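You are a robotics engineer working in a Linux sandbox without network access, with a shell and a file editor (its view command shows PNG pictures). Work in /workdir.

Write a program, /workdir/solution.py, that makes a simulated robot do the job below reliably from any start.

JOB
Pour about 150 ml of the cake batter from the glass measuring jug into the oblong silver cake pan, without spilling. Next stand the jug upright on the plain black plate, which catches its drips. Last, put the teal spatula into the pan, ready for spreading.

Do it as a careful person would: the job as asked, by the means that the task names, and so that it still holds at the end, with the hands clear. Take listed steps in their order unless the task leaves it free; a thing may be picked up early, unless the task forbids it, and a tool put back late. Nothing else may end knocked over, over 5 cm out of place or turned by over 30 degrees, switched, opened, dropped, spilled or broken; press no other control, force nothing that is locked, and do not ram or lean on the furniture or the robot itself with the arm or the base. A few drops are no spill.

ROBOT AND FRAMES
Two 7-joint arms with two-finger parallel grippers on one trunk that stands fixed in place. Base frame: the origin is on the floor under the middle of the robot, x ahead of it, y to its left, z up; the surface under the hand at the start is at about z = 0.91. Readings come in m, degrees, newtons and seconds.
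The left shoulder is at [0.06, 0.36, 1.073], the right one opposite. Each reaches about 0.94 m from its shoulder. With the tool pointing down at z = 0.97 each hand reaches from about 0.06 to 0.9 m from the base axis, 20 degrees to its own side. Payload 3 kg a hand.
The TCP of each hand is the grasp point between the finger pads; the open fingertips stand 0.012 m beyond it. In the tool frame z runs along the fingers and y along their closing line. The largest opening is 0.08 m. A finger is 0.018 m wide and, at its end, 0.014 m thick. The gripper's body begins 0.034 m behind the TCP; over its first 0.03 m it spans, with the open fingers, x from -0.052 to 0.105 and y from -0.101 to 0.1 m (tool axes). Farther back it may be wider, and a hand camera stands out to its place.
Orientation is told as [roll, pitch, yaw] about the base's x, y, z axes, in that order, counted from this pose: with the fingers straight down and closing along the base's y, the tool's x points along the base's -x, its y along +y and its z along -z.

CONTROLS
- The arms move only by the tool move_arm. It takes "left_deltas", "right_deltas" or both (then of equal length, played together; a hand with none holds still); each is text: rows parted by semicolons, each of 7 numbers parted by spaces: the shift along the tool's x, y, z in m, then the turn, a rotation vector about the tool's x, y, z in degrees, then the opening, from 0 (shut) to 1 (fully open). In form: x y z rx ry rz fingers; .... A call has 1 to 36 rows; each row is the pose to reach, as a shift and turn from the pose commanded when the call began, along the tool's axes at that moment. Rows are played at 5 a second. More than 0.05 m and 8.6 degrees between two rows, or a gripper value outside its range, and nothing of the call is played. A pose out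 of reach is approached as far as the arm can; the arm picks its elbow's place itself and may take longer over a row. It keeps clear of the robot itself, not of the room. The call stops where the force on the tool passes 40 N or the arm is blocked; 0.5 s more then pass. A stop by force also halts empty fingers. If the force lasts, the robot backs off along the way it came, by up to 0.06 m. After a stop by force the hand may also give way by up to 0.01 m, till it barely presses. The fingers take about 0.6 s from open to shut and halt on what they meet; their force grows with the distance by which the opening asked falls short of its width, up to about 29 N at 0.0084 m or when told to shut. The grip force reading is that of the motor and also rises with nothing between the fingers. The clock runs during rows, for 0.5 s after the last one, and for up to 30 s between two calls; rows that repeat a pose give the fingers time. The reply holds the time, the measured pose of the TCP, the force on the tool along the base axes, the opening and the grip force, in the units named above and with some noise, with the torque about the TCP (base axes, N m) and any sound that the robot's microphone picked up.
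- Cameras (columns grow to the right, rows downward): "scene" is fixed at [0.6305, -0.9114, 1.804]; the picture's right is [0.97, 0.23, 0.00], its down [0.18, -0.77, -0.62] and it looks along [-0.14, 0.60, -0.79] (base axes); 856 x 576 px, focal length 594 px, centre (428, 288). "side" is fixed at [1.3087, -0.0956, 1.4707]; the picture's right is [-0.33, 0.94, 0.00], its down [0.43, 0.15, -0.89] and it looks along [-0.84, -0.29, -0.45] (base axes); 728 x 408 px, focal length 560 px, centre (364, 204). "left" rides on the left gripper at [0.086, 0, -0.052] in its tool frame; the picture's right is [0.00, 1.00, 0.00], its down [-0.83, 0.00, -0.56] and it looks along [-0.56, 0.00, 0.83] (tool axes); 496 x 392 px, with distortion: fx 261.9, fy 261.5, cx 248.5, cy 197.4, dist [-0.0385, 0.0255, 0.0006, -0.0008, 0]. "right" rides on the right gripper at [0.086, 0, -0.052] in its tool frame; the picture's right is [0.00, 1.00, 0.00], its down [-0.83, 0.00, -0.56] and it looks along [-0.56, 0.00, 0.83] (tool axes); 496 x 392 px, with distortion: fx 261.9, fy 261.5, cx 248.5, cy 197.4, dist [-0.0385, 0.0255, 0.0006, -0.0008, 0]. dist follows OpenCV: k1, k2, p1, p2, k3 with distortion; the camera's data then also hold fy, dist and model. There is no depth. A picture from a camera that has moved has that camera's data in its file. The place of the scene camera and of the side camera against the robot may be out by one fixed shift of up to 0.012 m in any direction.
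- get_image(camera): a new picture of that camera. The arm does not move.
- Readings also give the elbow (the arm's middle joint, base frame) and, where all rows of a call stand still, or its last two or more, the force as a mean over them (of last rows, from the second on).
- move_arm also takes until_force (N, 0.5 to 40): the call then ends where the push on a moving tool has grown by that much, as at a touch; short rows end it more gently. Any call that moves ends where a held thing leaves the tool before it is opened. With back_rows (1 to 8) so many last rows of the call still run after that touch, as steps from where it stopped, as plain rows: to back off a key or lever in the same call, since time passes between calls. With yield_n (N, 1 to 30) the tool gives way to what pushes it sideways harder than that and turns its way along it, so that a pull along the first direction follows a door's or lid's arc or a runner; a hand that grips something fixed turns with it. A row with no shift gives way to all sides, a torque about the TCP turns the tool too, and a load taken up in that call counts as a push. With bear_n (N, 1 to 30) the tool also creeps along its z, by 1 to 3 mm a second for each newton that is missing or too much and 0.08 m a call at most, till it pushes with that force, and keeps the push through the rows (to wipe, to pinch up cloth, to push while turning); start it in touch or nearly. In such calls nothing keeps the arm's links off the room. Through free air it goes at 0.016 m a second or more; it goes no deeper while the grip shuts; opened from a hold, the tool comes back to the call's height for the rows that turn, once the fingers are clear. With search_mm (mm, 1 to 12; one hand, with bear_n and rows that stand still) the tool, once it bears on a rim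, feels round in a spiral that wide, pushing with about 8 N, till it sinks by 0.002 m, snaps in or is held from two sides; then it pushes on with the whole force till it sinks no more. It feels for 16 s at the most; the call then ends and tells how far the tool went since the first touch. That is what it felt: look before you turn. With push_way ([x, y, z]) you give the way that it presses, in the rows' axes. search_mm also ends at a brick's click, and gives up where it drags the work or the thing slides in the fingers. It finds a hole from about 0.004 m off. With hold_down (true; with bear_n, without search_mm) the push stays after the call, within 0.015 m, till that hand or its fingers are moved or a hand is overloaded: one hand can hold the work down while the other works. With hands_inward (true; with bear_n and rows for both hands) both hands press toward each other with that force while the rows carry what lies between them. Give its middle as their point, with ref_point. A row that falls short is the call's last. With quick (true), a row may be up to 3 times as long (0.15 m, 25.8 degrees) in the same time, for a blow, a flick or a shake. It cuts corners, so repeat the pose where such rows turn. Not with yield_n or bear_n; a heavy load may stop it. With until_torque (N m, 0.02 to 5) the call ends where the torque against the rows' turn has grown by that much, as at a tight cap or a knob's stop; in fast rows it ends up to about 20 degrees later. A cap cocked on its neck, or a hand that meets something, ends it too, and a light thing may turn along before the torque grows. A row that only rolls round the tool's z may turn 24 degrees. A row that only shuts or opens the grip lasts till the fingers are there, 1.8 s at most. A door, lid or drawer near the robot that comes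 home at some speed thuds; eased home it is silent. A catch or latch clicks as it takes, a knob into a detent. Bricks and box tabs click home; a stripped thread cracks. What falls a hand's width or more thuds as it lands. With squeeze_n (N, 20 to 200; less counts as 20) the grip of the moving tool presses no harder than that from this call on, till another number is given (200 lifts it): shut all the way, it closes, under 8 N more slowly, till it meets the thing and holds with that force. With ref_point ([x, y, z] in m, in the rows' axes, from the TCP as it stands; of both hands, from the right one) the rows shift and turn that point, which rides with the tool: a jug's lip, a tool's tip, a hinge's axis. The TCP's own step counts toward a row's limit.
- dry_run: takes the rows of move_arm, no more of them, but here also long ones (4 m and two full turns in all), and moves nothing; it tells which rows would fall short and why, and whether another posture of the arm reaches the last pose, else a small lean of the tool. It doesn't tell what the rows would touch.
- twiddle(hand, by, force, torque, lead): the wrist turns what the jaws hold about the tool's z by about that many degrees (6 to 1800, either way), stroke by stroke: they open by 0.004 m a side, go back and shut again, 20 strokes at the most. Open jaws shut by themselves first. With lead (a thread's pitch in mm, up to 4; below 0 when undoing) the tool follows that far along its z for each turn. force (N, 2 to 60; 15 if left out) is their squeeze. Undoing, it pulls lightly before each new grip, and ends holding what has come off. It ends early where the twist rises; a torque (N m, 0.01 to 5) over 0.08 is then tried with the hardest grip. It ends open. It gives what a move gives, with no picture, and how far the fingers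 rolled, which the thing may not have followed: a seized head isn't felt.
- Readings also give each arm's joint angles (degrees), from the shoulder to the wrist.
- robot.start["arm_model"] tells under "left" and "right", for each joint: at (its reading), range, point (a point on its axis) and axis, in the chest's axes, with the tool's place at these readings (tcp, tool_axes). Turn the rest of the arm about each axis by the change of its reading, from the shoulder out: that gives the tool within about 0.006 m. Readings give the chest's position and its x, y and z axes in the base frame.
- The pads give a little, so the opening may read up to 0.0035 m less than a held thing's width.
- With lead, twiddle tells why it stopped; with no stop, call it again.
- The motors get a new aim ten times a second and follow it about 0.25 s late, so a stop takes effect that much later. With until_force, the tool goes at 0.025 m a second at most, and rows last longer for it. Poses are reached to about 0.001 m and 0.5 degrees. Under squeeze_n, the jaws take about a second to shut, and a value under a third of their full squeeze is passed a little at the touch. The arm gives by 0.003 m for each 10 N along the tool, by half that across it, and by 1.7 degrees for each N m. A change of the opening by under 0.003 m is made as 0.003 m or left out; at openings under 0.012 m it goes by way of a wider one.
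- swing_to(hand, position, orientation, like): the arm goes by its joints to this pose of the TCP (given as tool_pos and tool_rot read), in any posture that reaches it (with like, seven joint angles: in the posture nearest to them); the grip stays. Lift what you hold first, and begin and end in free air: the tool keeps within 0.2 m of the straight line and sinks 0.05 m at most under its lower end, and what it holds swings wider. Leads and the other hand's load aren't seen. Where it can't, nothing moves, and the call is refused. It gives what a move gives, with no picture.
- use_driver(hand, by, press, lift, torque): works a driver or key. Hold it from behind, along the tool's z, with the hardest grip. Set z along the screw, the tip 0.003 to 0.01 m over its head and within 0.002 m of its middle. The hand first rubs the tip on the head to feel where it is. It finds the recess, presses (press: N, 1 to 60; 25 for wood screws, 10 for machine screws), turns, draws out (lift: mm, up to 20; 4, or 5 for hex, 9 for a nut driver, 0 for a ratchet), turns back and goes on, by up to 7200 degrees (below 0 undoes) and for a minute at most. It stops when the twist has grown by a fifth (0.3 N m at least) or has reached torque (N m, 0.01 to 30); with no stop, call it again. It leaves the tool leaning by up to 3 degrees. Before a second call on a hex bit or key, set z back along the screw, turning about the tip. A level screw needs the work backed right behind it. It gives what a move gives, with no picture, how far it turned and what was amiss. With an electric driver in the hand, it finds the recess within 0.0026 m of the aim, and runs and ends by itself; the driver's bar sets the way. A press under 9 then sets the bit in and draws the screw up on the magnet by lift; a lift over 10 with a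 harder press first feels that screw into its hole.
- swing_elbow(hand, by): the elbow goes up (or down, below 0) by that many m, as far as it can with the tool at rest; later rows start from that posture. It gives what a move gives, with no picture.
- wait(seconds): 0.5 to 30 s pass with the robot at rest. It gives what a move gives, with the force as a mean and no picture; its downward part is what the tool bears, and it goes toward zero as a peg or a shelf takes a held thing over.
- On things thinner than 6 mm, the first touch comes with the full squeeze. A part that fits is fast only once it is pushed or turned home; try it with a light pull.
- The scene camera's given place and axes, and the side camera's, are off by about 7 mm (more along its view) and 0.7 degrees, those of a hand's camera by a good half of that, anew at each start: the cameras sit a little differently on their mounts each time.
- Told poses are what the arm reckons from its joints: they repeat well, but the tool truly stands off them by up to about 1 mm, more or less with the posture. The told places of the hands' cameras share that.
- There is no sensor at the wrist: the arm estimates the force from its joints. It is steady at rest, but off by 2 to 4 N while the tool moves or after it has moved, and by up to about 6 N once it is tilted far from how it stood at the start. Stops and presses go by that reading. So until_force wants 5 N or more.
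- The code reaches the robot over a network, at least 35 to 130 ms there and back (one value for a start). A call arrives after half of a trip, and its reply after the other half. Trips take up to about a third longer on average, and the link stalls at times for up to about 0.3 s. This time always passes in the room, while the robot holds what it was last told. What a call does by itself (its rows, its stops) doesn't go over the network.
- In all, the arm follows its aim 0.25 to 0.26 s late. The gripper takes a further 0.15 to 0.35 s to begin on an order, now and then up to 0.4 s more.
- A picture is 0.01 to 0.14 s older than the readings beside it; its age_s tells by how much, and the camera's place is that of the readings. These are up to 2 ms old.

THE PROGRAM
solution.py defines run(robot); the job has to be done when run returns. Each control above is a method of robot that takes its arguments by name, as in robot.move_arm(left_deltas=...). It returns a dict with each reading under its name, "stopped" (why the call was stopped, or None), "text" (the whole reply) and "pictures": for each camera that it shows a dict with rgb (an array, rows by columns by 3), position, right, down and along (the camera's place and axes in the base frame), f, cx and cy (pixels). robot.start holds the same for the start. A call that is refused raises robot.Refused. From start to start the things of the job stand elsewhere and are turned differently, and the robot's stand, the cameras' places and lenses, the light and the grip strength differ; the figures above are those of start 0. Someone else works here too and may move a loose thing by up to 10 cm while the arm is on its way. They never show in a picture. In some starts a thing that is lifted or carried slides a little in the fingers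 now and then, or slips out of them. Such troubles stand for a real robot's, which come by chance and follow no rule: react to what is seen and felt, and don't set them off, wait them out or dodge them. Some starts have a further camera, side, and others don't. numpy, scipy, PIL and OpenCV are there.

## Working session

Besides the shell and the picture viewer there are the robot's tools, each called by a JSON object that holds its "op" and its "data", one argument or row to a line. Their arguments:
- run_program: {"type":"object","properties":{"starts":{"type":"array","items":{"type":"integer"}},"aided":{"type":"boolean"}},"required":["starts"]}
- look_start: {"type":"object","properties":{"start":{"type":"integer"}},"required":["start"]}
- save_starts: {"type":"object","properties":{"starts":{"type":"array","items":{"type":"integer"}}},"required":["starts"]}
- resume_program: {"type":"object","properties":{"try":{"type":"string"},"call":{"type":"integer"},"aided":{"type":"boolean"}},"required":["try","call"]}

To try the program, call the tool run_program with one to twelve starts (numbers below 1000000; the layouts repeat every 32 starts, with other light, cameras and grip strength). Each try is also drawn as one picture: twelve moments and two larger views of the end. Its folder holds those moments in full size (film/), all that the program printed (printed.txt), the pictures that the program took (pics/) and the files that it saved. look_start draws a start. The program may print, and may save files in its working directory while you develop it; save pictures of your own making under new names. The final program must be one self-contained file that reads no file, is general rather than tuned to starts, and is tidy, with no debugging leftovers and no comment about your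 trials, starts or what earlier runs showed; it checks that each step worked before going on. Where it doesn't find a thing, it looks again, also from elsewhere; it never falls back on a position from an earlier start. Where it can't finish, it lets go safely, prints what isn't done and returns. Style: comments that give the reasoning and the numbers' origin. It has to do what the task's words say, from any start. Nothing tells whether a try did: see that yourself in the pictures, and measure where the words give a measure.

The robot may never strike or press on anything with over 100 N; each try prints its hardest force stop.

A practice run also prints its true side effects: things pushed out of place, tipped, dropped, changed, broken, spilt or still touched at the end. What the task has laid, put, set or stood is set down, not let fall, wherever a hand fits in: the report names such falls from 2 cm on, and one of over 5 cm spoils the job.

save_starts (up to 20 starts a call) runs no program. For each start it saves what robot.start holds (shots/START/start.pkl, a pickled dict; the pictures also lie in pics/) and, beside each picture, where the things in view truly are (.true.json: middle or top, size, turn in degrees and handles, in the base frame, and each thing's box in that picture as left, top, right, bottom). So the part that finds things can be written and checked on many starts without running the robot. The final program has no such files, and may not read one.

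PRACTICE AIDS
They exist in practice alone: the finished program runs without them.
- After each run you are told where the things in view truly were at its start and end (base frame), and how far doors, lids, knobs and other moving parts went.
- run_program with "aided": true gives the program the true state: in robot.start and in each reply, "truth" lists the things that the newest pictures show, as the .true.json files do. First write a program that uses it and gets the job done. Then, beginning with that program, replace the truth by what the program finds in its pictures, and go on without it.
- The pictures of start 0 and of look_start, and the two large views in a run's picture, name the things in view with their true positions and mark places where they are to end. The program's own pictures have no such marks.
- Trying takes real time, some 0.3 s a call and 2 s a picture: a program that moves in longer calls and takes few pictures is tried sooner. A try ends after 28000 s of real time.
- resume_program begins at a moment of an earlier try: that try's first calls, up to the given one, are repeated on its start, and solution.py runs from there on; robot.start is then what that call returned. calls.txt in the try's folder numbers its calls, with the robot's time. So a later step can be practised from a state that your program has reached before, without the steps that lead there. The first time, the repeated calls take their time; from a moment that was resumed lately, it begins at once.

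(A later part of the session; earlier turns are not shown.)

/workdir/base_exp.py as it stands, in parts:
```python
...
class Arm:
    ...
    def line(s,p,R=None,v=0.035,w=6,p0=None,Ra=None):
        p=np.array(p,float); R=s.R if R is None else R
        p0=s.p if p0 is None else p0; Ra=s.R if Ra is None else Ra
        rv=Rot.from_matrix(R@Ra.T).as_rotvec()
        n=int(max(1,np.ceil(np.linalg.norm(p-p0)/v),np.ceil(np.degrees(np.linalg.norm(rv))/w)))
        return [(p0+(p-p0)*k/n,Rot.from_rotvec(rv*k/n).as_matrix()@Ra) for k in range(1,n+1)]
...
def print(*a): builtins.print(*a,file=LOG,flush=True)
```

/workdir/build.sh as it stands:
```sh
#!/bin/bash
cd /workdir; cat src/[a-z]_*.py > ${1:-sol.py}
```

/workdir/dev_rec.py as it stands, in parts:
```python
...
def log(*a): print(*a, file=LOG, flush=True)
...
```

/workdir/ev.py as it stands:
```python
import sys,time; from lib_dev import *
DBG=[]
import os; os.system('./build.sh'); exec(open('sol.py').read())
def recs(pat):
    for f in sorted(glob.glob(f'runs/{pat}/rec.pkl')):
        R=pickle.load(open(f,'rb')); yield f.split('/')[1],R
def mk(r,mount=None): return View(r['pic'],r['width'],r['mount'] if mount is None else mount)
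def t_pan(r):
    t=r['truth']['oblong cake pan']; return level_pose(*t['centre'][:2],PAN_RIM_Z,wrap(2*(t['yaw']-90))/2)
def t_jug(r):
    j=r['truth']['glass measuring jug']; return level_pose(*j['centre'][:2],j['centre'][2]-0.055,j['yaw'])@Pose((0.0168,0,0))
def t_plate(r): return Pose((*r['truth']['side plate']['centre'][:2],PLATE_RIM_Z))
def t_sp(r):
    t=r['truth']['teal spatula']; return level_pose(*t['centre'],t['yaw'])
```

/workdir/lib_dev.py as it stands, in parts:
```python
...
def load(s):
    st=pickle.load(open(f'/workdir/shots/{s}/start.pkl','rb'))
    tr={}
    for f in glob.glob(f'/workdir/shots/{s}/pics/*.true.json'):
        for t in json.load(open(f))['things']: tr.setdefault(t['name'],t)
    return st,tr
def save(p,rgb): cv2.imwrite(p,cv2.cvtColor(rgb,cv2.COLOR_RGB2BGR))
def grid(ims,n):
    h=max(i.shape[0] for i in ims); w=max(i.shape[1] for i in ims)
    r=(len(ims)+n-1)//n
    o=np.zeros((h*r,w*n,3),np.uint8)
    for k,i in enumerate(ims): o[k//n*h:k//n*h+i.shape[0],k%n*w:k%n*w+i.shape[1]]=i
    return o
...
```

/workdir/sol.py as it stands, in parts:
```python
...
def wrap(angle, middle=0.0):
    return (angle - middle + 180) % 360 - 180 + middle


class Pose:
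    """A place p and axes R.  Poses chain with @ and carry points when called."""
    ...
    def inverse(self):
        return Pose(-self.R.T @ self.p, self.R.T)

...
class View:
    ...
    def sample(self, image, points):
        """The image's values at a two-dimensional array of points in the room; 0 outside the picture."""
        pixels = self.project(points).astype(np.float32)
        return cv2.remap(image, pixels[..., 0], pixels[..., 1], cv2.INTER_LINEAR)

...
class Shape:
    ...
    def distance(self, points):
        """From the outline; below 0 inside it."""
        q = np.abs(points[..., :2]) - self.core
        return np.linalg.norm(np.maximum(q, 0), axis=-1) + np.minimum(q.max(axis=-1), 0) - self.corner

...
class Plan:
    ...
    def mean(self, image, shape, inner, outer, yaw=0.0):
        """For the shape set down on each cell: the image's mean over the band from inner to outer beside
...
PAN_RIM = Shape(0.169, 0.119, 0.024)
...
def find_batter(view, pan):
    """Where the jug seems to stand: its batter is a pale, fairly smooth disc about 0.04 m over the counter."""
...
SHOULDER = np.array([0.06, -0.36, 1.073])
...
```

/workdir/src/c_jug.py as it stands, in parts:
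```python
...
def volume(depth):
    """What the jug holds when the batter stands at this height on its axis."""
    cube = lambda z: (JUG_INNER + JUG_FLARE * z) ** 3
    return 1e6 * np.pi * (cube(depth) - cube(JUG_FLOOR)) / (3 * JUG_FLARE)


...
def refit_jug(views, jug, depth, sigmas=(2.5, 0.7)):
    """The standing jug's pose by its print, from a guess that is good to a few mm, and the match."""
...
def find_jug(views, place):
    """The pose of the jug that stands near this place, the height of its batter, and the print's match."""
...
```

View /workdir/start0/pics/000_scene.png

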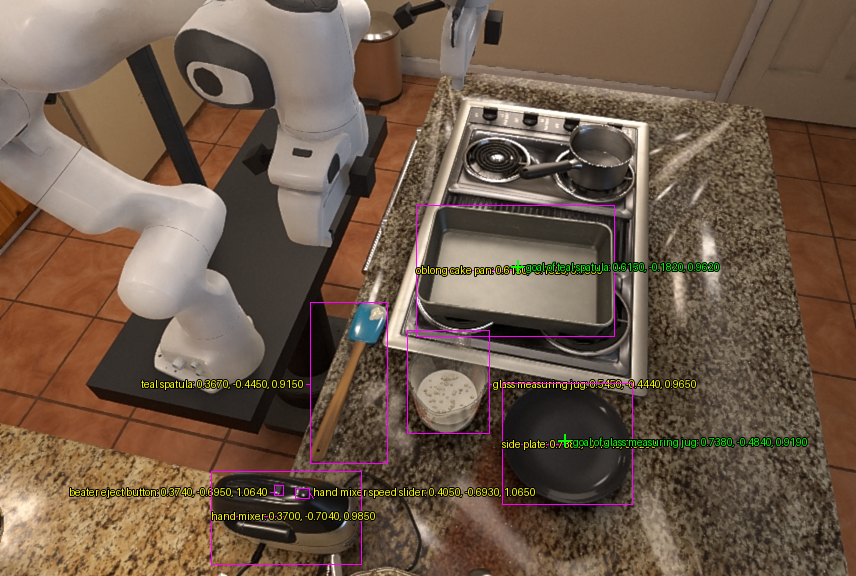

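View /workdir/pics/v.png

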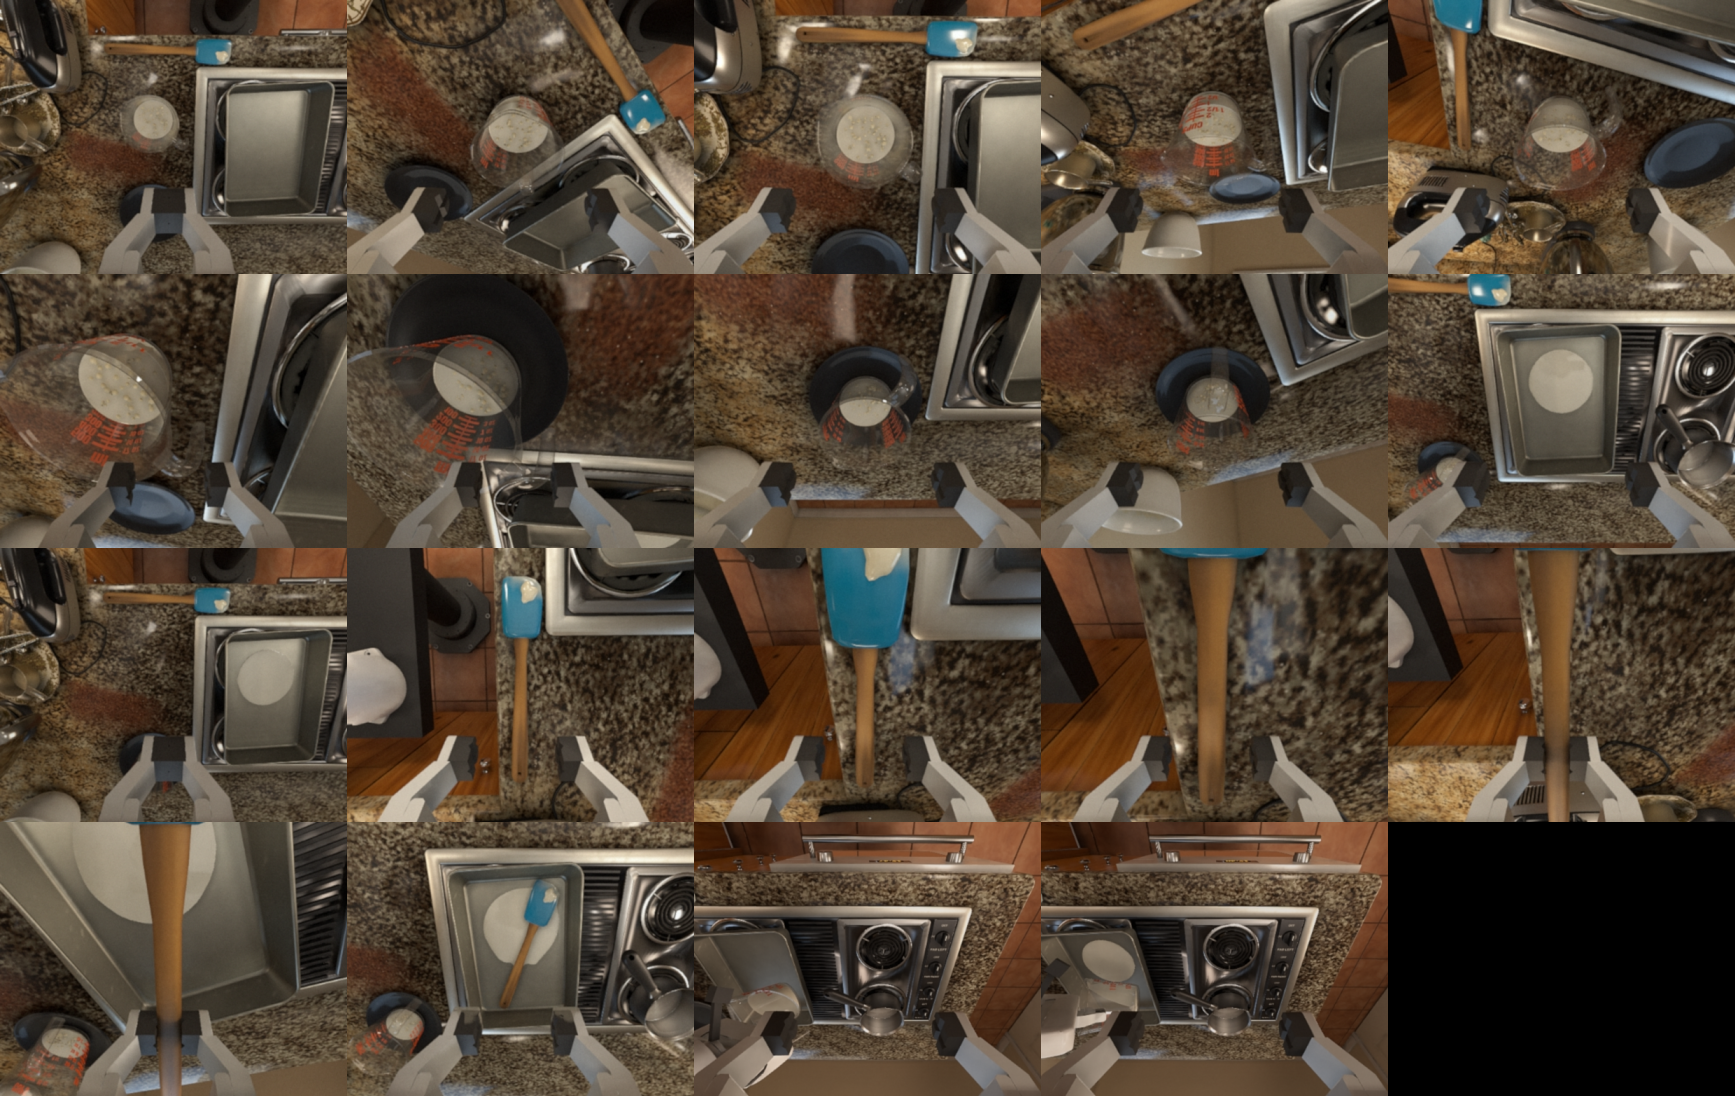

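```bash
cd /workdir; cat > t10.py <<'EOF'
from ev import *
for name,R in recs('01[89]*'):
    L=[r for r in R if r['side']=='left']
    print(name, L[0]['time'], np.round(L[0]['tool'][0],3), t_pan(R[0]).p.round(3), round(t_pan(R[0]).yaw), [l.strip() for l in open(f'runs/{name}/log.txt') if l.startswith('final')])
EOF
python3 t10.py; ls runs/019_start5; grep -n dry runs/019_start5/calls.txt | head -20; sed -n 1,60p runs/019_start5/log.txt
```

```text
018_start11 50.1 [ 0.424 -0.037  1.193] [ 0.615 -0.132  0.981] 3 ['final r 74.6 share 0.97 V 149.2']
018_start4 42.3 [0.382 0.042 1.144] [ 0.615 -0.082  0.981] 3 ['final r 75.1 share 0.95 V 151.3']
018_start8 51.7 [ 0.505 -0.071  1.169] [ 0.715 -0.182  0.981] 3 ['final r 75.3 share 1.00 V 152.1']
018_start9 49.5 [ 0.45  -0.074  1.169] [ 0.665 -0.182  0.981] 3 ['final r 75.4 share 1.00 V 152.4']
019_start0 42.4 [ 0.404 -0.07   1.172] [ 0.615 -0.182  0.981] 3 ['final r 75.2 share 1.00 V 151.7']
019_start1 46.0 [ 0.451 -0.076  1.162] [ 0.665 -0.182  0.981] 3 ['final r 74.5 share 0.99 V 148.7']
019_start10 41.1 [ 0.473 -0.04   1.188] [ 0.665 -0.132  0.981] 3 ['final r 75.2 share 1.00 V 151.4']
019_start12 46.9 [ 0.445 -0.072  1.169] [ 0.665 -0.182  0.981] 3 ['final r 75.3 share 1.00 V 152.0']
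019_start13 47.2 [ 0.399 -0.026  1.177] [ 0.615 -0.132  0.981] 3 ['final r 75.3 share 1.00 V 152.0']
019_start2 49.9 [0.525 0.012 1.187] [ 0.715 -0.082  0.981] 3 ['final r 75.1 share 1.00 V 151.0']
019_start3 41.8 [ 0.473 -0.033  1.191] [ 0.665 -0.132  0.981] 3 ['final r 75.3 share 0.97 V 151.9']
019_start5 2.0 [0.4  0.22 1.3 ] [ 0.665 -0.082  0.981] 3 ['final r 75.2 share 1.00 V 151.5']
019_start6 54.4 [ 0.399 -0.025  1.177] [ 0.615 -0.132  0.981] 3 ['final r 75.7 share 0.99 V 153.5']
019_start7 42.0 [ 0.472 -0.038  1.19 ] [ 0.665 -0.132  0.981] 3 ['final r 75.5 share 1.00 V 152.7']
calls.txt
film
film.png
log.txt
pics
printed.txt
rec.pkl
solution.py
2:2 2.0 s dry_run
5:5 4.2 s dry_run
8:8 5.3 s dry_run
11:11 6.3 s dry_run
14:14 9.2 s dry_run
17:17 12.1 s dry_run
20:20 14.7 s dry_run
35:35 38.5 s dry_run
36:36 38.7 s dry_run
37:37 38.7 s dry_run
105:105 77.5 s dry_run
114:114 91.0 s dry_run
115:115 91.0 s dry_run
116:116 91.0 s dry_run
117:117 91.1 s dry_run
120:120 94.6 s dry_run
123:123 96.8 s dry_run
124:124 96.9 s dry_run
127:127 99.6 s dry_run
130:130 101.8 s dry_run
grip [-0.046 -0.031  0.078] tool yaw -1.0
  hold t 29.2 match 0.33 slide 0.1 bearing 32.8 twist -0.2 w 0.0036 true-in-hand [-2. -2.  0.] tilt 1
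  hold t 31.7 match 0.34 slide 0.6 bearing 33.0 twist -1.1 w 0.0036 true-in-hand [-1. -2.  1.] tilt 1
  hold t 35.3 match 0.37 slide -1.0 bearing 33.5 twist 0.9 w 0.0036 true-in-hand [-2. -2.  1.] tilt 1
pour t 40.60 tilt 45.0 r 7.3 share 0.00 V 0.0 flow 0.0 w 0.0036 [-0.0402 -0.0166 -0.052 ] true-in-hand [-1. -3.  1.] tilt 45
pour t 41.40 tilt 47.0 r 5.8 share 0.00 V 0.0 flow 0.0 w 0.0036 [-0.0516 -0.     -0.052 ] true-in-hand [-1. -3.  0.] tilt 48
pour t 42.30 tilt 49.0 r 13.6 share 0.00 V 0.0 flow 0.0 w 0.0036 [-0.0612 -0.0059 -0.052 ] true-in-hand [-1. -2.  0.] tilt 49
pour t 43.10 tilt 51.0 r 10.4 share 0.00 V 0.0 flow 0.0 w 0.0036 [-0.061  -0.0009 -0.052 ] true-in-hand [-1. -2.  0.] tilt 52
pour t 44.00 tilt 53.0 r 5.5 share 0.00 V 0.0 flow 0.0 w 0.0036 [-0.0454  0.0034 -0.052 ] true-in-hand [-1. -2. -0.] tilt 54
pour t 45.00 tilt 55.0 r 2.8 share 1.00 V 0.0 flow 0.0 w 0.0036 [-0.0489 -0.0022 -0.052 ] true-in-hand [-2. -2.  1.] tilt 56
pour t 45.90 tilt 57.0 r 13.3 share 1.00 V 4.7 flow 2.5 w 0.0036 [-0.0506  0.0028 -0.052 ] true-in-hand [-2. -2.  1.] tilt 58
pour t 46.70 tilt 59.0 r 23.6 share 1.00 V 14.9 flow 8.8 w 0.0036 [-0.0508  0.0025 -0.052 ] true-in-hand [-2. -3.  0.] tilt 59
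pour t 47.60 tilt 59.8 r 32.5 share 1.00 V 28.2 flow 13.8 w 0.0036 [-0.0515  0.0011 -0.052 ] true-in-hand [-1. -2.  0.] tilt 60
pour t 48.40 tilt 59.0 r 37.8 share 0.96 V 38.2 flow 13.7 w 0.0036 [-0.0508  0.0013 -0.052 ] true-in-hand [-2. -2.  0.] tilt 60
pour t 49.30 tilt 58.3 r 40.8 share 1.00 V 44.6 flow 9.6 w 0.0036 [-0.0512  0.0014 -0.052 ] true-in-hand [-1. -2.  0.] tilt 59
pour t 50.10 tilt 58.8 r 42.6 share 1.00 V 48.6 flow 6.1 w 0.0036 [-0.0512  0.0013 -0.052 ] true-in-hand [-1. -3.  1.] tilt 60
pour t 51.00 tilt 60.4 r 44.0 share 1.00 V 51.8 flow 4.2 w 0.0036 [-0.0515  0.0015 -0.052 ] true-in-hand [-1. -2.  1.] tilt 61
pour t 51.90 tilt 62.4 r 45.7 share 1.00 V 56.0 flow 4.1 w 0.0036 [-0.0515  0.0011 -0.052 ] true-in-hand [-2. -3. -0.] tilt 63
pour t 52.80 tilt 64.4 r 49.6 share 1.00 V 65.9 flow 7.9 w 0.0036 [-0.0518  0.0002 -0.052 ] true-in-hand [-2. -3.  1.] tilt 65
pour t 53.70 tilt 65.4 r 52.8 share 1.00 V 74.8 flow 10.4 w 0.0036 [-0.052  -0.0001 -0.052 ] true-in-hand [-2. -3.  0.] tilt 66
pour t 54.50 tilt 65.7 r 55.9 share 0.97 V 83.6 flow 10.4 w 0.0036 [-0.0522 -0.0006 -0.052 ] true-in-hand [-1. -2.  0.] tilt 66
pour t 55.40 tilt 66.0 r 58.3 share 1.00 V 91.1 flow 9.6 w 0.0036 [-0.0523 -0.0006 -0.052 ] true-in-hand [-2. -2. -0.] tilt 67
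pour t 56.30 tilt 66.5 r 60.4 share 0.97 V 97.7 flow 7.8 w 0.0036 [-0.0522 -0.0006 -0.052 ] true-in-hand [-1. -3.  1.] tilt 67
pour t 57.10 tilt 67.6 r 62.0 share 1.00 V 103.1 flow 7.1 w 0.0036 [-0.0525 -0.0007 -0.052 ] true-in-hand [-1. -2.  1.] tilt 68
pour t 58.00 tilt 68.7 r 63.6 share 1.00 V 108.3 flow 6.2 w 0.0036 [-0.0526 -0.001  -0.052 ] true-in-hand [-2. -2.  1.] tilt 69
pour t 58.90 tilt 69.7 r 65.2 share 1.00 V 114.1 flow 6.1 w 0.0036 [-0.0525 -0.0011 -0.052 ] true-in-hand [-1. -2.  0.] tilt 70
pour t 59.70 tilt 70.4 r 66.8 share 1.00 V 119.7 flow 6.7 w 0.0036 [-0.0526 -0.001  -0.052 ] true-in-hand [-1. -3.  0.] tilt 71
pour t 60.50 tilt 70.6 r 68.2 share 1.00 V 124.6 flow 6.6 w 0.0036 [-0.0527 -0.0011 -0.052 ] true-in-hand [-2. -2.  0.] tilt 71
pour t 61.40 tilt 70.6 r 69.9 share 1.00 V 130.8 flow 6.5 w 0.0036 [-0.0526 -0.0013 -0.052 ] true-in-hand [-1. -3. -0.] tilt 71
pour t 62.30 tilt 70.2 r 71.0 share 1.00 V 134.9 flow 5.7 w 0.0036 [-0.0525 -0.0014 -0.052 ] true-in-hand [-1. -3.  0.] tilt 71
pour t 63.10 tilt 69.7 r 72.1 share 1.00 V 139.4 flow 5.1 w 0.0036 [-0.0527 -0.0014 -0.052 ] true-in-hand [-1. -2. -0.] tilt 71
pour t 64.00 tilt 69.4 r 73.1 share 1.00 V 143.0 flow 4.8 w 0.0036 [-0.0526 -0.0015 -0.052 ] true-in-hand [-2. -2.  0.] tilt 70
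pour t 64.80 tilt 69.1 r 74.1 share 1.00 V 147.0 flow 4.5 w 0.0036 [-0.0526 -0.0014 -0.052 ] true-in-hand [-1. -2.  0.] tilt 70
final r 75.2 share 1.00 V 151.5
  hold t 71.7 match 0.36 slide -1.1 bearing 34.0 twist 0.9 w 0.0036 true-in-hand [-1. -2.  1.] tilt 1
  hold t 76.7 match 0.38 slide 1.0 bearing 33.0 twist -1.5 w 0.0036 true-in-hand [-2.  0.  1.] tilt 1
short 0 0
  hold t 79.4 match 0.39 slide 1.0 bearing 33.0 twist -1.4 w 0.0036 true-in-hand [-2. -1.  0.] tilt 1
  STOP right 83.9 stopped in row 16 (right hand): the force on the tool changed by as much as was asked; the commanded pose now lies on the row's line, as far along as the tool got {'until_force': 5} [ 0.8132 -0.3869  0.9934] 0.0036 [-0.8, 1.3, -2.7] []
  touch [ 0.001   0.0004 -0.    ] True
jug set [ 0.8688831  -0.38875052  0.91598022] 0.5999999999993315
spatula width 0.0129
  STOP right 125.4 stopped in row 15 (right hand): the force on the tool changed by as much as was asked; the commanded pose now lies on the row's line, as far along as the tool got {'until_force': 5} [ 0.6866 -0.081   0.9411] 0.0132 [-0.9, -0.9, 1.3] []
  touch [-0.     -0.0001 -0.0009] True
spatula set [ 0.66775053 -0.0741676   0.93203493] [-0.7, 1.5, -0.1]
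```

```bash
cd /workdir; cat > e6.py <<'EOF'
from ev import *
for name,R in recs(sys.argv[1]):
    I=[i for i,r in enumerate(R) if r['tag'].endswith('measure_jug')][:4]; pre=R[I[-1]+1]; mount=pre['mount']
    V=[mk(R[i],mount) for i in I]; T=t_jug(R[I[0]]); DBG.clear(); t0=time.process_time()
    b=find_batter(mk(R[0],mount),t_pan(R[0])); a=DBG[-1]
    DBG.clear(); bb=find_batter(V[1],t_pan(R[0])); cc=[('%.2f %.2f %.2f'%d[:3],(1000*(d[4]-T.p))[:2].round()) for d in DBG][:1]
    DBG.clear(); jug,depth,match=find_jug(V,b.p); t1=time.process_time()-t0
    j2,m2=refit_jug([mk(pre)],jug,depth); 
    print(name[4:],'disc %3.0f %3.0f %.2f %.2f'%(*(1000*(b.p-T.p))[:2],a[0],a[2]),'| jug %4.1f %4.1f %4.1f z %4.1f'%(*(1000*(jug.p-T.p))[:2],wrap(jug.yaw-T.yaw),DBG[3][2]*1000),'m %.2f'%match,np.round(DBG[2],2),'V %.0f t %.1f'%(volume(depth),t1),'| pre %4.1f %4.1f %4.1f z %4.1f m %.2f'%(*(1000*(j2.p-T.p))[:2],wrap(j2.yaw-T.yaw),DBG[4][2]*1000,m2),cc)
EOF
python3 e6.py '01[89]*'
```

```text
start11 disc   1   5 0.20 0.95 | jug  1.6  0.5 -0.4 z  1.0 m 0.62 [0.65 0.17] V 229 t 4.5 | pre  2.3  0.0 -0.5 z  2.5 m 0.59 [('0.14 1.00 0.97', array([1., 1.]))]
start4 disc   1   0 0.21 0.97 | jug -0.2 -0.1 -0.2 z  0.0 m 0.66 [0.62 0.17] V 235 t 3.0 | pre -0.2 -0.2 -0.2 z  0.2 m 0.63 [('0.15 1.00 0.97', array([-3.,  0.]))]
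start8 disc  -2   1 0.20 0.98 | jug  0.2  1.7 -0.3 z  0.6 m 0.58 [0.61 0.16] V 249 t 4.2 | pre  1.0  0.9 -0.6 z  2.2 m 0.53 [('0.13 1.00 0.98', array([-2.,  1.]))]
start9 disc  -0   1 0.28 1.00 | jug  0.8  0.9 -0.8 z  1.8 m 0.53 [0.62 0.15] V 232 t 3.3 | pre  1.4 -2.4 -0.9 z  5.7 m 0.60 [('0.15 0.50 0.28', array([-144., -247.]))]
start0 disc   1   1 0.26 0.98 | jug  0.2 -1.2 -0.7 z  1.8 m 0.56 [0.68 0.17] V 246 t 5.2 | pre -0.7  2.0 -1.2 z  3.0 m 0.58 [('0.15 1.00 0.97', array([-1., -1.]))]
start1 disc  -1  -4 0.16 0.95 | jug -1.0 -1.0 -0.3 z  0.4 m 0.59 [0.66 0.17] V 270 t 5.3 | pre -1.2 -0.8 -0.5 z  0.9 m 0.57 [('0.14 1.00 0.93', array([-1., -2.]))]
start10 disc  -3  -0 0.24 0.98 | jug -1.7 -1.4 -0.0 z  0.4 m 0.57 [0.67 0.18] V 260 t 4.6 | pre -1.0 -0.4 -0.2 z  2.7 m 0.58 [('0.15 1.00 0.98', array([-1., -2.]))]
start12 disc   1  -1 0.23 0.98 | jug  1.5 -0.4 -1.1 z  1.5 m 0.60 [0.73 0.21] V 245 t 3.1 | pre -0.6  0.1 -1.3 z  3.4 m 0.64 [('0.15 1.00 1.00', array([ 1., -1.]))]
start13 disc   1  -3 0.22 1.00 | jug  0.8  0.1  0.2 z  1.8 m 0.54 [0.7  0.23] V 286 t 3.7 | pre  0.7 -2.1  0.0 z  5.0 m 0.61 [('0.12 1.00 0.95', array([ 3., -1.]))]Traceback (most recent call last):
  File "/workdir/e6.py", line 7, in <module>
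    DBG.clear(); jug,depth,match=find_jug(V,b.p); t1=time.process_time()-t0
                                            ^^^
AttributeError: 'NoneType' object has no attribute 'p'
```

```bash
cd /workdir; cat > t11.py <<'EOF'
from ev import *
ims=[]
for pat,idx in (('019_start2',[0,2]),('018_start9',[0,4])):
    name,R=next(recs(pat)); mount=R[8]['mount']
    for i in idx:
        r=R[i]; v=mk(r,mount); T=t_jug(r); DBG.clear(); b=find_batter(v,t_pan(r))
        print(name,i,r['tag'],bool(b),[('%.2f %.2f %.2f'%d[:3],(1000*(d[4]-T.p))[:2].round()) for d in DBG], PAN_RIM.distance(t_pan(r).inverse()(T.p)))
        ims.append(r['pic']['rgb'])
save('pics/v.png',grid(ims,2))
EOF
python3 t11.py
```

```text
019_start2 0 pour/search False [('0.22 0.77 0.75', array([-7., -0.])), ('0.15 0.52 0.33', array([ 329., -278.])), ('0.11 0.68 0.38', array([-345.,   50.])), ('0.07 0.68 0.25', array([-345.,  280.]))] 0.19432421060165317
019_start2 2 take_jug/measure_jug/search False [('0.22 0.75 0.73', array([-7., -0.])), ('0.11 0.62 0.42', array([-365.,   52.])), ('0.09 0.57 0.22', array([ 321., -284.])), ('0.06 1.00 0.33', array([-293.,  -52.]))] 0.19432421060165317
018_start9 0 pour/search True [('0.28 1.00 1.00', array([-0.,  1.]))] 0.14014102396710043
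018_start9 4 pour/take_jug/measure_jug False [('0.15 0.50 0.28', array([-144., -247.])), ('0.14 1.00 0.78', array([-18.,   7.])), ('0.08 0.88 0.38', array([28., 69.])), ('0.06 1.00 0.70', array([ 30., -31.]))] 0.14014102396710043
```

View /workdir/pics/v.png

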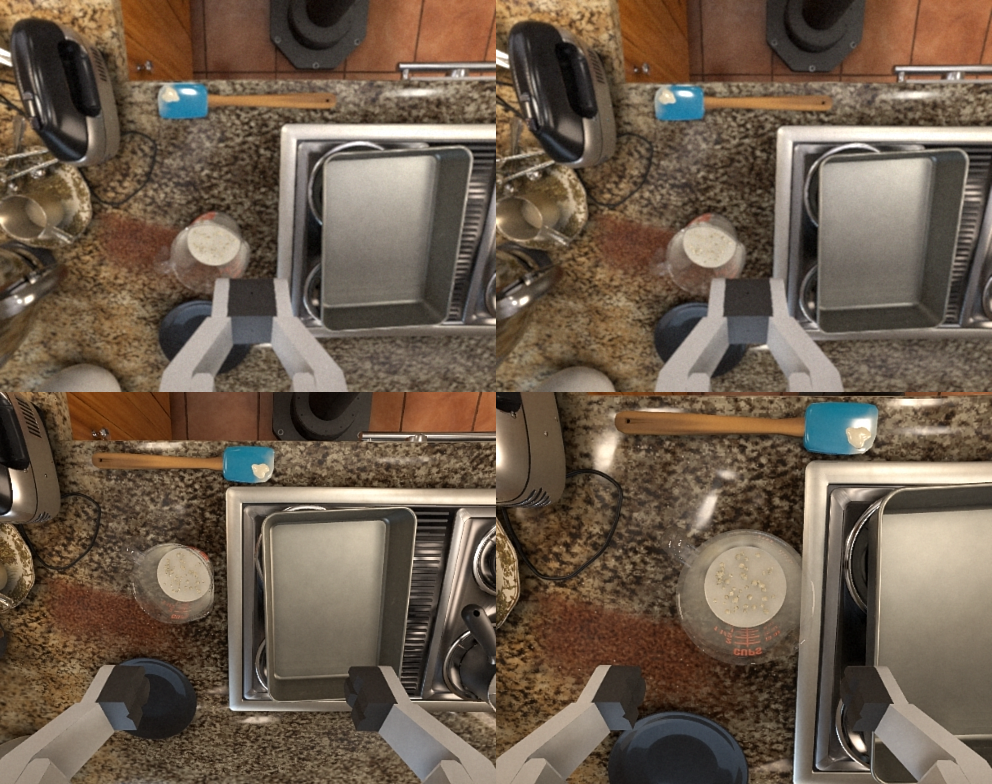

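```bash
cd /workdir; cat > e6.py <<'EOF'
from ev import *
rng=np.random.default_rng(1); off=float(sys.argv[2])
for name,R in recs(sys.argv[1]):
    I=[i for i,r in enumerate(R) if r['tag'].endswith('measure_jug')][:4]; pre=R[I[-1]+1]; mount=pre['mount']
    V=[mk(R[i],mount) for i in I]; T=t_jug(R[I[0]]); DBG.clear(); t0=time.process_time()
    a=rng.uniform(0,6.28); b=T.p+off*np.array([np.cos(a),np.sin(a),0])
    DBG.clear(); jug,depth,match=find_jug(V,b); t1=time.process_time()-t0
    j2,m2=refit_jug([mk(pre)],jug,depth); 
    print(name[4:],'| jug %4.1f %4.1f %4.1f z %4.1f'%(*(1000*(jug.p-T.p))[:2],wrap(jug.yaw-T.yaw),DBG[3][2]*1000),'m %.2f'%match,np.round(DBG[2],2),'V %.0f t %.1f'%(volume(depth),t1),'| pre %4.1f %4.1f %4.1f z %4.1f m %.2f'%(*(1000*(j2.p-T.p))[:2],wrap(j2.yaw-T.yaw),DBG[4][2]*1000,m2))
EOF
(python3 e6.py '01[89]*' 0.008 > o1.txt &) ; python3 e6.py '01[89]*' 0.013 > o2.txt; sleep 3; cat o1.txt; echo; cat o2.txt
```

```text
start11 | jug  1.6  0.5 -0.4 z  1.0 m 0.62 [0.64 0.27] V 229 t 5.3 | pre  2.3  0.0 -0.5 z  2.5 m 0.59
start4 | jug -0.2 -0.1 -0.2 z  0.0 m 0.66 [0.6  0.14] V 235 t 3.3 | pre -0.2 -0.2 -0.2 z  0.2 m 0.63
start8 | jug  0.2  1.7 -0.3 z  0.6 m 0.58 [0.6  0.19] V 249 t 4.2 | pre  1.0  0.9 -0.6 z  2.2 m 0.53
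start9 | jug  0.8  0.9 -0.8 z  1.8 m 0.53 [0.64 0.16] V 232 t 4.7 | pre  1.4 -2.4 -0.9 z  5.7 m 0.60
start0 | jug  0.2 -1.3 -0.7 z  1.8 m 0.56 [0.69 0.18] V 246 t 4.8 | pre -0.7  2.0 -1.2 z  3.0 m 0.58
start1 | jug -1.0 -1.0 -0.3 z  0.4 m 0.59 [0.66 0.17] V 270 t 4.3 | pre -1.2 -0.8 -0.5 z  0.9 m 0.57
start10 | jug -1.7 -1.4 -0.0 z  0.4 m 0.57 [0.68 0.16] V 260 t 4.4 | pre -1.0 -0.4 -0.2 z  2.7 m 0.58
start12 | jug  1.5 -0.4 -1.1 z  1.5 m 0.60 [0.74 0.26] V 245 t 4.2 | pre -0.6  0.1 -1.3 z  3.4 m 0.64
start13 | jug  0.8  0.1  0.2 z  1.8 m 0.54 [0.69 0.2 ] V 286 t 4.3 | pre  0.7 -2.1  0.0 z  5.0 m 0.61
start2 | jug -0.5  0.6 -0.9 z -0.1 m 0.67 [0.71 0.22] V 243 t 4.4 | pre -0.8  0.3 -1.2 z  0.2 m 0.57
start3 | jug -0.3  0.2 -0.3 z -0.2 m 0.62 [0.66 0.14] V 224 t 3.3 | pre  0.1  0.6 -0.5 z -0.1 m 0.60
start5 | jug  0.1 -2.6 -0.4 z  1.4 m 0.50 [0.61 0.21] V 237 t 4.8 | pre -1.4 -1.7 -0.5 z  4.1 m 0.53
start6 | jug -1.7  1.1  0.1 z  1.1 m 0.48 [0.63 0.26] V 254 t 4.7 | pre  0.6  0.7 -0.0 z  5.4 m 0.57
start7 | jug -0.4 -0.3 -0.5 z  0.6 m 0.63 [0.65 0.12] V 223 t 3.1 | pre -0.5  0.4 -0.8 z  0.8 m 0.62

start11 | jug  1.2  0.5 -0.5 z  1.5 m 0.55 [0.27 0.03] V 230 t 6.2 | pre  2.3 -0.0 -0.5 z  2.5 m 0.59
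start4 | jug -0.2 -0.1 -0.2 z  0.0 m 0.66 [0.62 0.14] V 235 t 3.9 | pre -0.2 -0.2 -0.2 z  0.2 m 0.63
start8 | jug  0.2  1.7 -0.3 z  0.7 m 0.58 [0.12 0.43] V 249 t 5.4 | pre  1.0  0.9 -0.6 z  2.2 m 0.53
start9 | jug  0.8  0.9 -0.8 z  1.9 m 0.53 [0.72 0.2 ] V 230 t 5.0 | pre  1.4 -2.4 -0.9 z  5.7 m 0.60
start0 | jug  0.2 -1.3 -0.7 z  1.8 m 0.56 [0.68 0.14] V 246 t 5.1 | pre -0.7  2.0 -1.2 z  3.0 m 0.58
start1 | jug -1.0 -1.0 -0.3 z  0.4 m 0.59 [0.66 0.14] V 270 t 4.6 | pre -1.2 -0.8 -0.5 z  0.9 m 0.57
start10 | jug -1.7 -1.4 -0.0 z  0.4 m 0.57 [0.65 0.17] V 260 t 4.6 | pre -1.0 -0.4 -0.2 z  2.7 m 0.58
start12 | jug  1.5 -0.4 -1.1 z  1.6 m 0.59 [0.74 0.28] V 245 t 4.7 | pre -0.6  0.1 -1.3 z  3.4 m 0.64
start13 | jug  0.8  0.1  0.2 z  1.8 m 0.53 [0.67 0.21] V 286 t 4.5 | pre  0.7 -2.1  0.0 z  5.0 m 0.61
start2 | jug -0.5  0.6 -0.9 z -0.0 m 0.67 [0.26 0.62] V 243 t 4.9 | pre -0.8  0.3 -1.2 z  0.2 m 0.57
start3 | jug -0.3  0.2 -0.3 z -0.2 m 0.62 [0.67 0.12] V 224 t 4.7 | pre  0.1  0.6 -0.5 z -0.1 m 0.60
start5 | jug  0.1 -2.6 -0.4 z  1.4 m 0.50 [0.63 0.24] V 237 t 4.6 | pre -1.4 -1.7 -0.5 z  4.1 m 0.53
start6 | jug -1.6  1.6 -0.2 z  0.9 m 0.50 [0.34 0.25] V 252 t 5.6 | pre  0.6  0.8 -0.1 z  5.4 m 0.57
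start7 | jug -0.4 -0.3 -0.5 z  0.6 m 0.63 [0.66 0.12] V 223 t 4.2 | pre -0.5  0.4 -0.8 z  0.8 m 0.62
```

```bash
cd /workdir; cat > t12.py <<'EOF'
from ev import *
ims=[];acc=[]
X,Y=np.meshgrid(np.arange(-0.18,0.18,0.0005),np.arange(-0.05,0.05,0.0005))
for name,R in recs('019*'):
    I=[i for i,r in enumerate(R) if r['tag']=='lay_spatula']
    r=R[I[1]]; v=mk(r); T=t_sp(R[0]); t=R[0]['truth']['teal spatula']
    G=T(np.stack([X,Y,0*X+0.003],-1)); im=v.sample(v.rgb,G); acc.append(im); ims.append(np.clip(im*1.3,0,255).astype(np.uint8))
    print(name,t['centre'],t['size'],t['yaw'],t.get('tilt'),im[100,600].round(),im[100,200].round(),im[30,200].round(),im[170,200].round())
m=np.clip(np.mean(acc,0)*1.3,0,255).astype(np.uint8).copy()
for x in range(0,720,20): cv2.line(m,(x,0),(x,8 if (x-360)%100 else 20),(255,255,255),1)
for y in range(0,200,20): cv2.line(m,(0,y),(8,y),(255,255,255),1)
save('pics/v.png',grid(ims[:9]+[m],2))
M=np.mean(acc,0); teal=(np.minimum(M[...,1],M[...,2])-M[...,0])/(M.mean(-1)+20); wood=(M[...,0]-M[...,2])/(M.mean(-1)+20)
np.set_printoptions(linewidth=200,precision=2,suppress=True)
ys=Y[:,0]; xs=X[0]
for x in (0.075,0.09,0.11,0.13,0.145):
    c=teal[:,np.argmin(abs(xs-x))]; k=np.where(c>0.25)[0]; print('blade',x,ys[k[[0,-1]]]*1000)
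c=teal[120]; k=np.where(c>0.25)[0]; print(xs[k[[0,-1]]]*1000)
for x in (-0.14,-0.1,-0.06,-0.02,0.025,0.05):
    c=M[:,np.argmin(abs(xs-x)),0]; k=np.where(c>(c[95:105].mean()+c[125:135].mean())/2)[0]; k=k[(k>70)&(k<130)]; print('handle',x,ys[k[[0,-1]]]*1000)
EOF
python3 t12.py
```

```text
019_start0 [0.367, -0.445, 0.915] [0.311, 0.058, 0.011] 89.0 1 [ 73. 128. 151.] [121.  85.  51.] [75. 61. 46.] [109.  84.  57.]
019_start1 [0.413, -0.464, 0.915] [0.311, 0.058, 0.011] -93.0 1 [ 32.  96. 115.] [134.  92.  54.] [114.  91.  67.] [107.  91.  70.]
019_start10 [0.417, -0.394, 0.915] [0.311, 0.058, 0.011] 89.0 1 [ 70. 115. 132.] [123.  81.  49.] [74. 55. 39.] [102.  65.  37.]
019_start12 [0.417, -0.445, 0.915] [0.311, 0.058, 0.011] 89.0 1 [ 69. 123. 148.] [118.  82.  50.] [75. 59. 46.] [102.  74.  48.]
019_start13 [0.367, -0.395, 0.915] [0.311, 0.058, 0.011] 89.0 1 [ 80. 129. 145.] [137.  90.  52.] [79. 58. 39.] [121.  85.  55.]
019_start2 [0.465, -0.331, 0.915] [0.311, 0.058, 0.011] -90.0 1 [ 69. 118. 137.] [148. 104.  67.] [111.  78.  60.] [46. 35. 25.]
019_start3 [0.417, -0.394, 0.915] [0.311, 0.058, 0.011] 89.0 1 [ 72. 112. 126.] [123.  83.  49.] [75. 57. 42.] [115.  86.  58.]
019_start5 [0.417, -0.344, 0.915] [0.311, 0.058, 0.011] 89.0 1 [ 72. 126. 140.] [122.  84.  49.] [85. 69. 51.] [98. 66. 36.]
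019_start6 [0.367, -0.395, 0.915] [0.311, 0.058, 0.011] 89.0 1 [ 87. 119. 130.] [117.  78.  46.] [67. 51. 38.] [114.  93.  68.]
019_start7 [0.418, -0.412, 0.915] [0.311, 0.058, 0.011] 88.0 1 [ 65. 139. 175.] [111.  95.  62.] [80. 80. 66.] [95. 79. 52.]
blade 0.075 [-26.   23.5]
blade 0.09 [-29.  27.]
blade 0.11 [-30.5  28. ]
blade 0.13 [ 0.  27.5]
blade 0.145 [ 5. 26.]
[ 70.5 145. ]
handle -0.14 [-14.5  14.5]
handle -0.1 [-11.5  13. ]
handle -0.06 [-8.5 11.5]
handle -0.02 [-8.  8.]
handle 0.025 [-8.   6.5]
handle 0.05 [-9.   6.5]
```

View /workdir/pics/v.png

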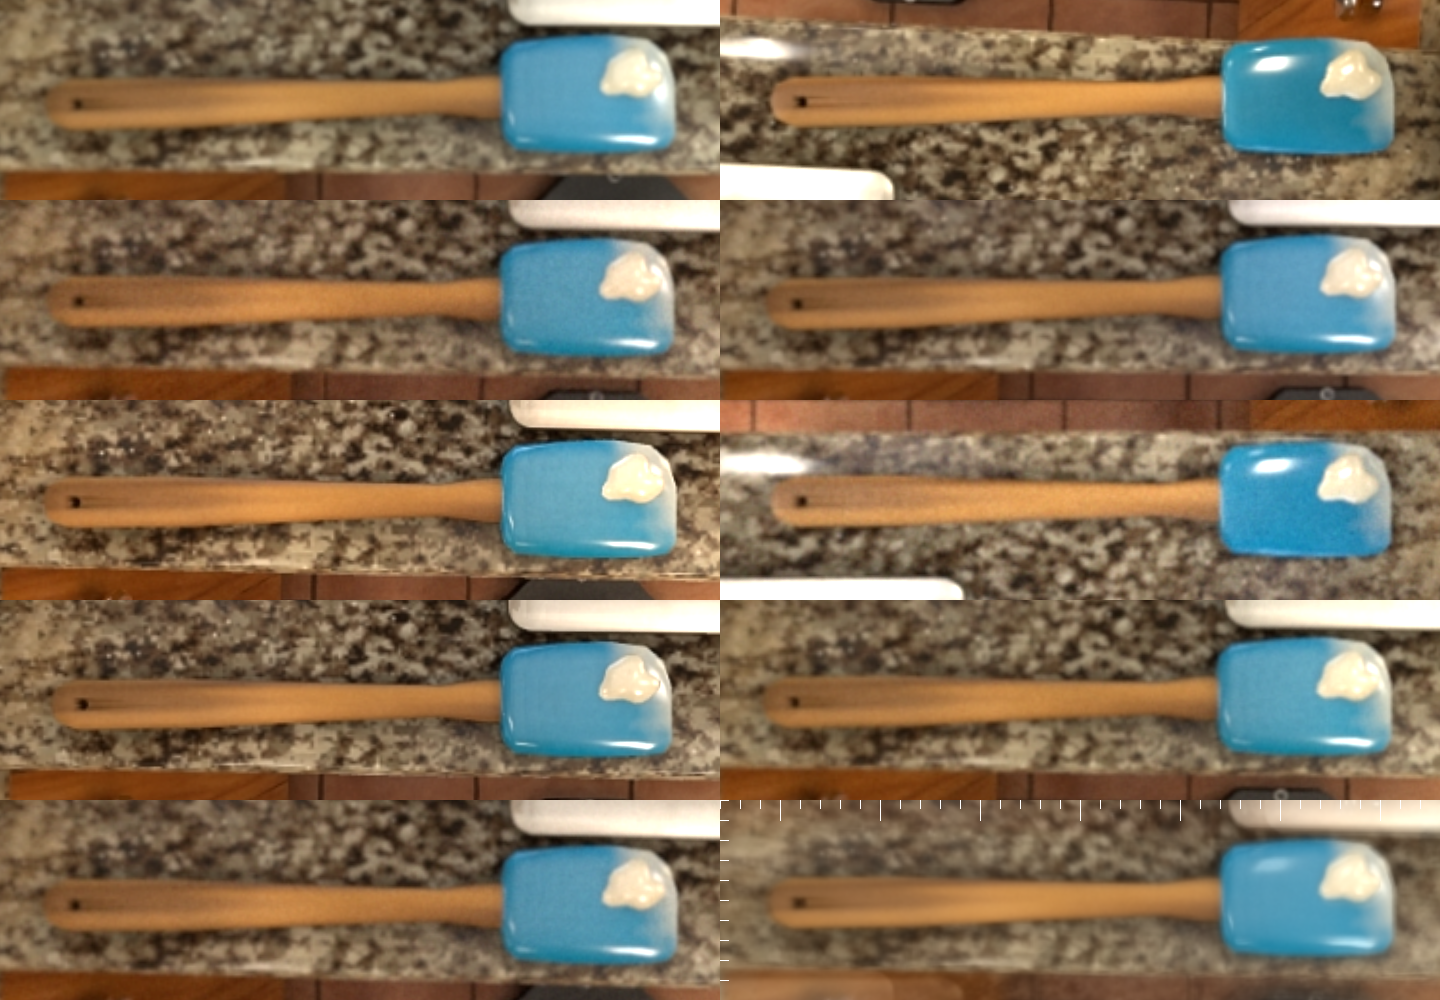

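```bash
cd /workdir; cat > t13.py <<'EOF'
from ev import *
for s in range(20):
    st,tr=load(s); r=dict(truth=tr); P=t_pan(r); S=t_sp(r); J=t_jug(r); L=t_plate(r)
    g=S@Pose((0.025,0,0)); box=np.array([(x,y,0) for x in np.linspace(-.032,.032,5) for y in np.linspace(-.1,.1,21)])
    d=PAN_RIM.distance(P.inverse()(g(box))).min()
    m=np.array(tr['hand mixer']['centre']) if 'hand mixer' in tr else np.zeros(3)
    print(s,'pan',P.p[:2],'sp',(S.p-P.p)[:2].round(3),round(S.yaw),'hand-pan %.3f'%d,'jug',(J.p-P.p)[:2].round(3),round(J.yaw),'plate',(L.p-P.p)[:2].round(3),'reach %.3f'%np.linalg.norm((L.p-SHOULDER)[:2]),'mixer',(m-P.p)[:2].round(3), 'side' in st['pictures'])
EOF
python3 t13.py
```

```text
0 pan [ 0.615 -0.182] sp [-0.248 -0.263] 89 hand-pan 0.082 jug [-0.072 -0.279] -96 plate [ 0.123 -0.302] reach 0.689 mixer [-0.245 -0.522] True
1 pan [ 0.665 -0.182] sp [-0.252 -0.282] -93 hand-pan 0.154 jug [-0.026 -0.392] -83 plate [ 0.203 -0.305] reach 0.818 mixer [-0.245 -0.522] True
2 pan [ 0.715 -0.082] sp [-0.25  -0.249] -90 hand-pan 0.116 jug [-0.    -0.314] 105 plate [ 0.238 -0.345] reach 0.896 mixer [-0.245 -0.522] True
3 pan [ 0.665 -0.132] sp [-0.248 -0.262] 89 hand-pan 0.081 jug [-0.06  -0.341] -91 plate [ 0.223 -0.374] reach 0.841 mixer [-0.245 -0.522] True
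4 pan [ 0.615 -0.082] sp [-0.248 -0.262] 89 hand-pan 0.081 jug [-0.046 -0.404] 177 plate [ 0.218 -0.393] reach 0.782 mixer [-0.245 -0.522] True
5 pan [ 0.665 -0.082] sp [-0.248 -0.262] 89 hand-pan 0.081 jug [-0.081 -0.296] -125 plate [ 0.203 -0.307] reach 0.809 mixer [-0.245 -0.522] True
6 pan [ 0.615 -0.132] sp [-0.248 -0.263] 89 hand-pan 0.082 jug [-0.082 -0.294] 105 plate [ 0.194 -0.322] reach 0.755 mixer [-0.245 -0.522] True
7 pan [ 0.665 -0.132] sp [-0.247 -0.28 ] 88 hand-pan 0.100 jug [-0.095 -0.349] -89 plate [ 0.117 -0.392] reach 0.740 mixer [-0.245 -0.522] True
8 pan [ 0.715 -0.182] sp [-0.248 -0.262] 89 hand-pan 0.081 jug [-0.055 -0.319] 90 plate [ 0.168 -0.295] reach 0.831 mixer [-0.245 -0.522] True
9 pan [ 0.665 -0.182] sp [-0.248 -0.262] 89 hand-pan 0.081 jug [-0.059 -0.263] 53 plate [ 0.212 -0.355] reach 0.836 mixer [-0.245 -0.522] True
10 pan [ 0.665 -0.132] sp [-0.248 -0.262] 89 hand-pan 0.081 jug [-0.088 -0.296] -152 plate [ 0.243 -0.327] reach 0.854 mixer [-0.245 -0.522] True
11 pan [ 0.615 -0.132] sp [-0.254 -0.252] 84 hand-pan 0.080 jug [-0.1   -0.297] 68 plate [ 0.156 -0.31 ] reach 0.716 mixer [-0.245 -0.522] True
12 pan [ 0.665 -0.182] sp [-0.248 -0.263] 89 hand-pan 0.082 jug [-0.072 -0.295] -43 plate [ 0.196 -0.302] reach 0.811 mixer [-0.245 -0.522] True
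13 pan [ 0.615 -0.132] sp [-0.248 -0.263] 89 hand-pan 0.082 jug [-0.084 -0.347] 15 plate [ 0.167 -0.288] reach 0.724 mixer [-0.245 -0.522] True
14 pan [ 0.665 -0.132] sp [-0.248 -0.263] 89 hand-pan 0.082 jug [-0.045 -0.287] -7 plate [ 0.22  -0.319] reach 0.830 mixer [-0.245 -0.522] True
15 pan [ 0.665 -0.132] sp [-0.245 -0.272] -87 hand-pan 0.133 jug [-0.075 -0.274] 56 plate [ 0.173 -0.324] reach 0.784 mixer [-0.245 -0.522] True
16 pan [ 0.715 -0.182] sp [-0.248 -0.262] 89 hand-pan 0.081 jug [-0.092 -0.341] -94 plate [ 0.159 -0.326] reach 0.827 mixer [-0.245 -0.522] True
17 pan [ 0.665 -0.132] sp [-0.241 -0.233] 91 hand-pan 0.048 jug [-0.093 -0.261] 71 plate [ 0.218 -0.29 ] reach 0.825 mixer [-0.245 -0.522] True
18 pan [ 0.615 -0.132] sp [-0.251 -0.175] 87 hand-pan -0.002 jug [-0.026 -0.336] -45 plate [ 0.238 -0.306] reach 0.797 mixer [-0.245 -0.522] True
19 pan [ 0.665 -0.132] sp [-0.248 -0.262] 89 hand-pan 0.081 jug [-0.04  -0.241] 9 plate [ 0.21  -0.348] reach 0.824 mixer [-0.245 -0.522] True
```

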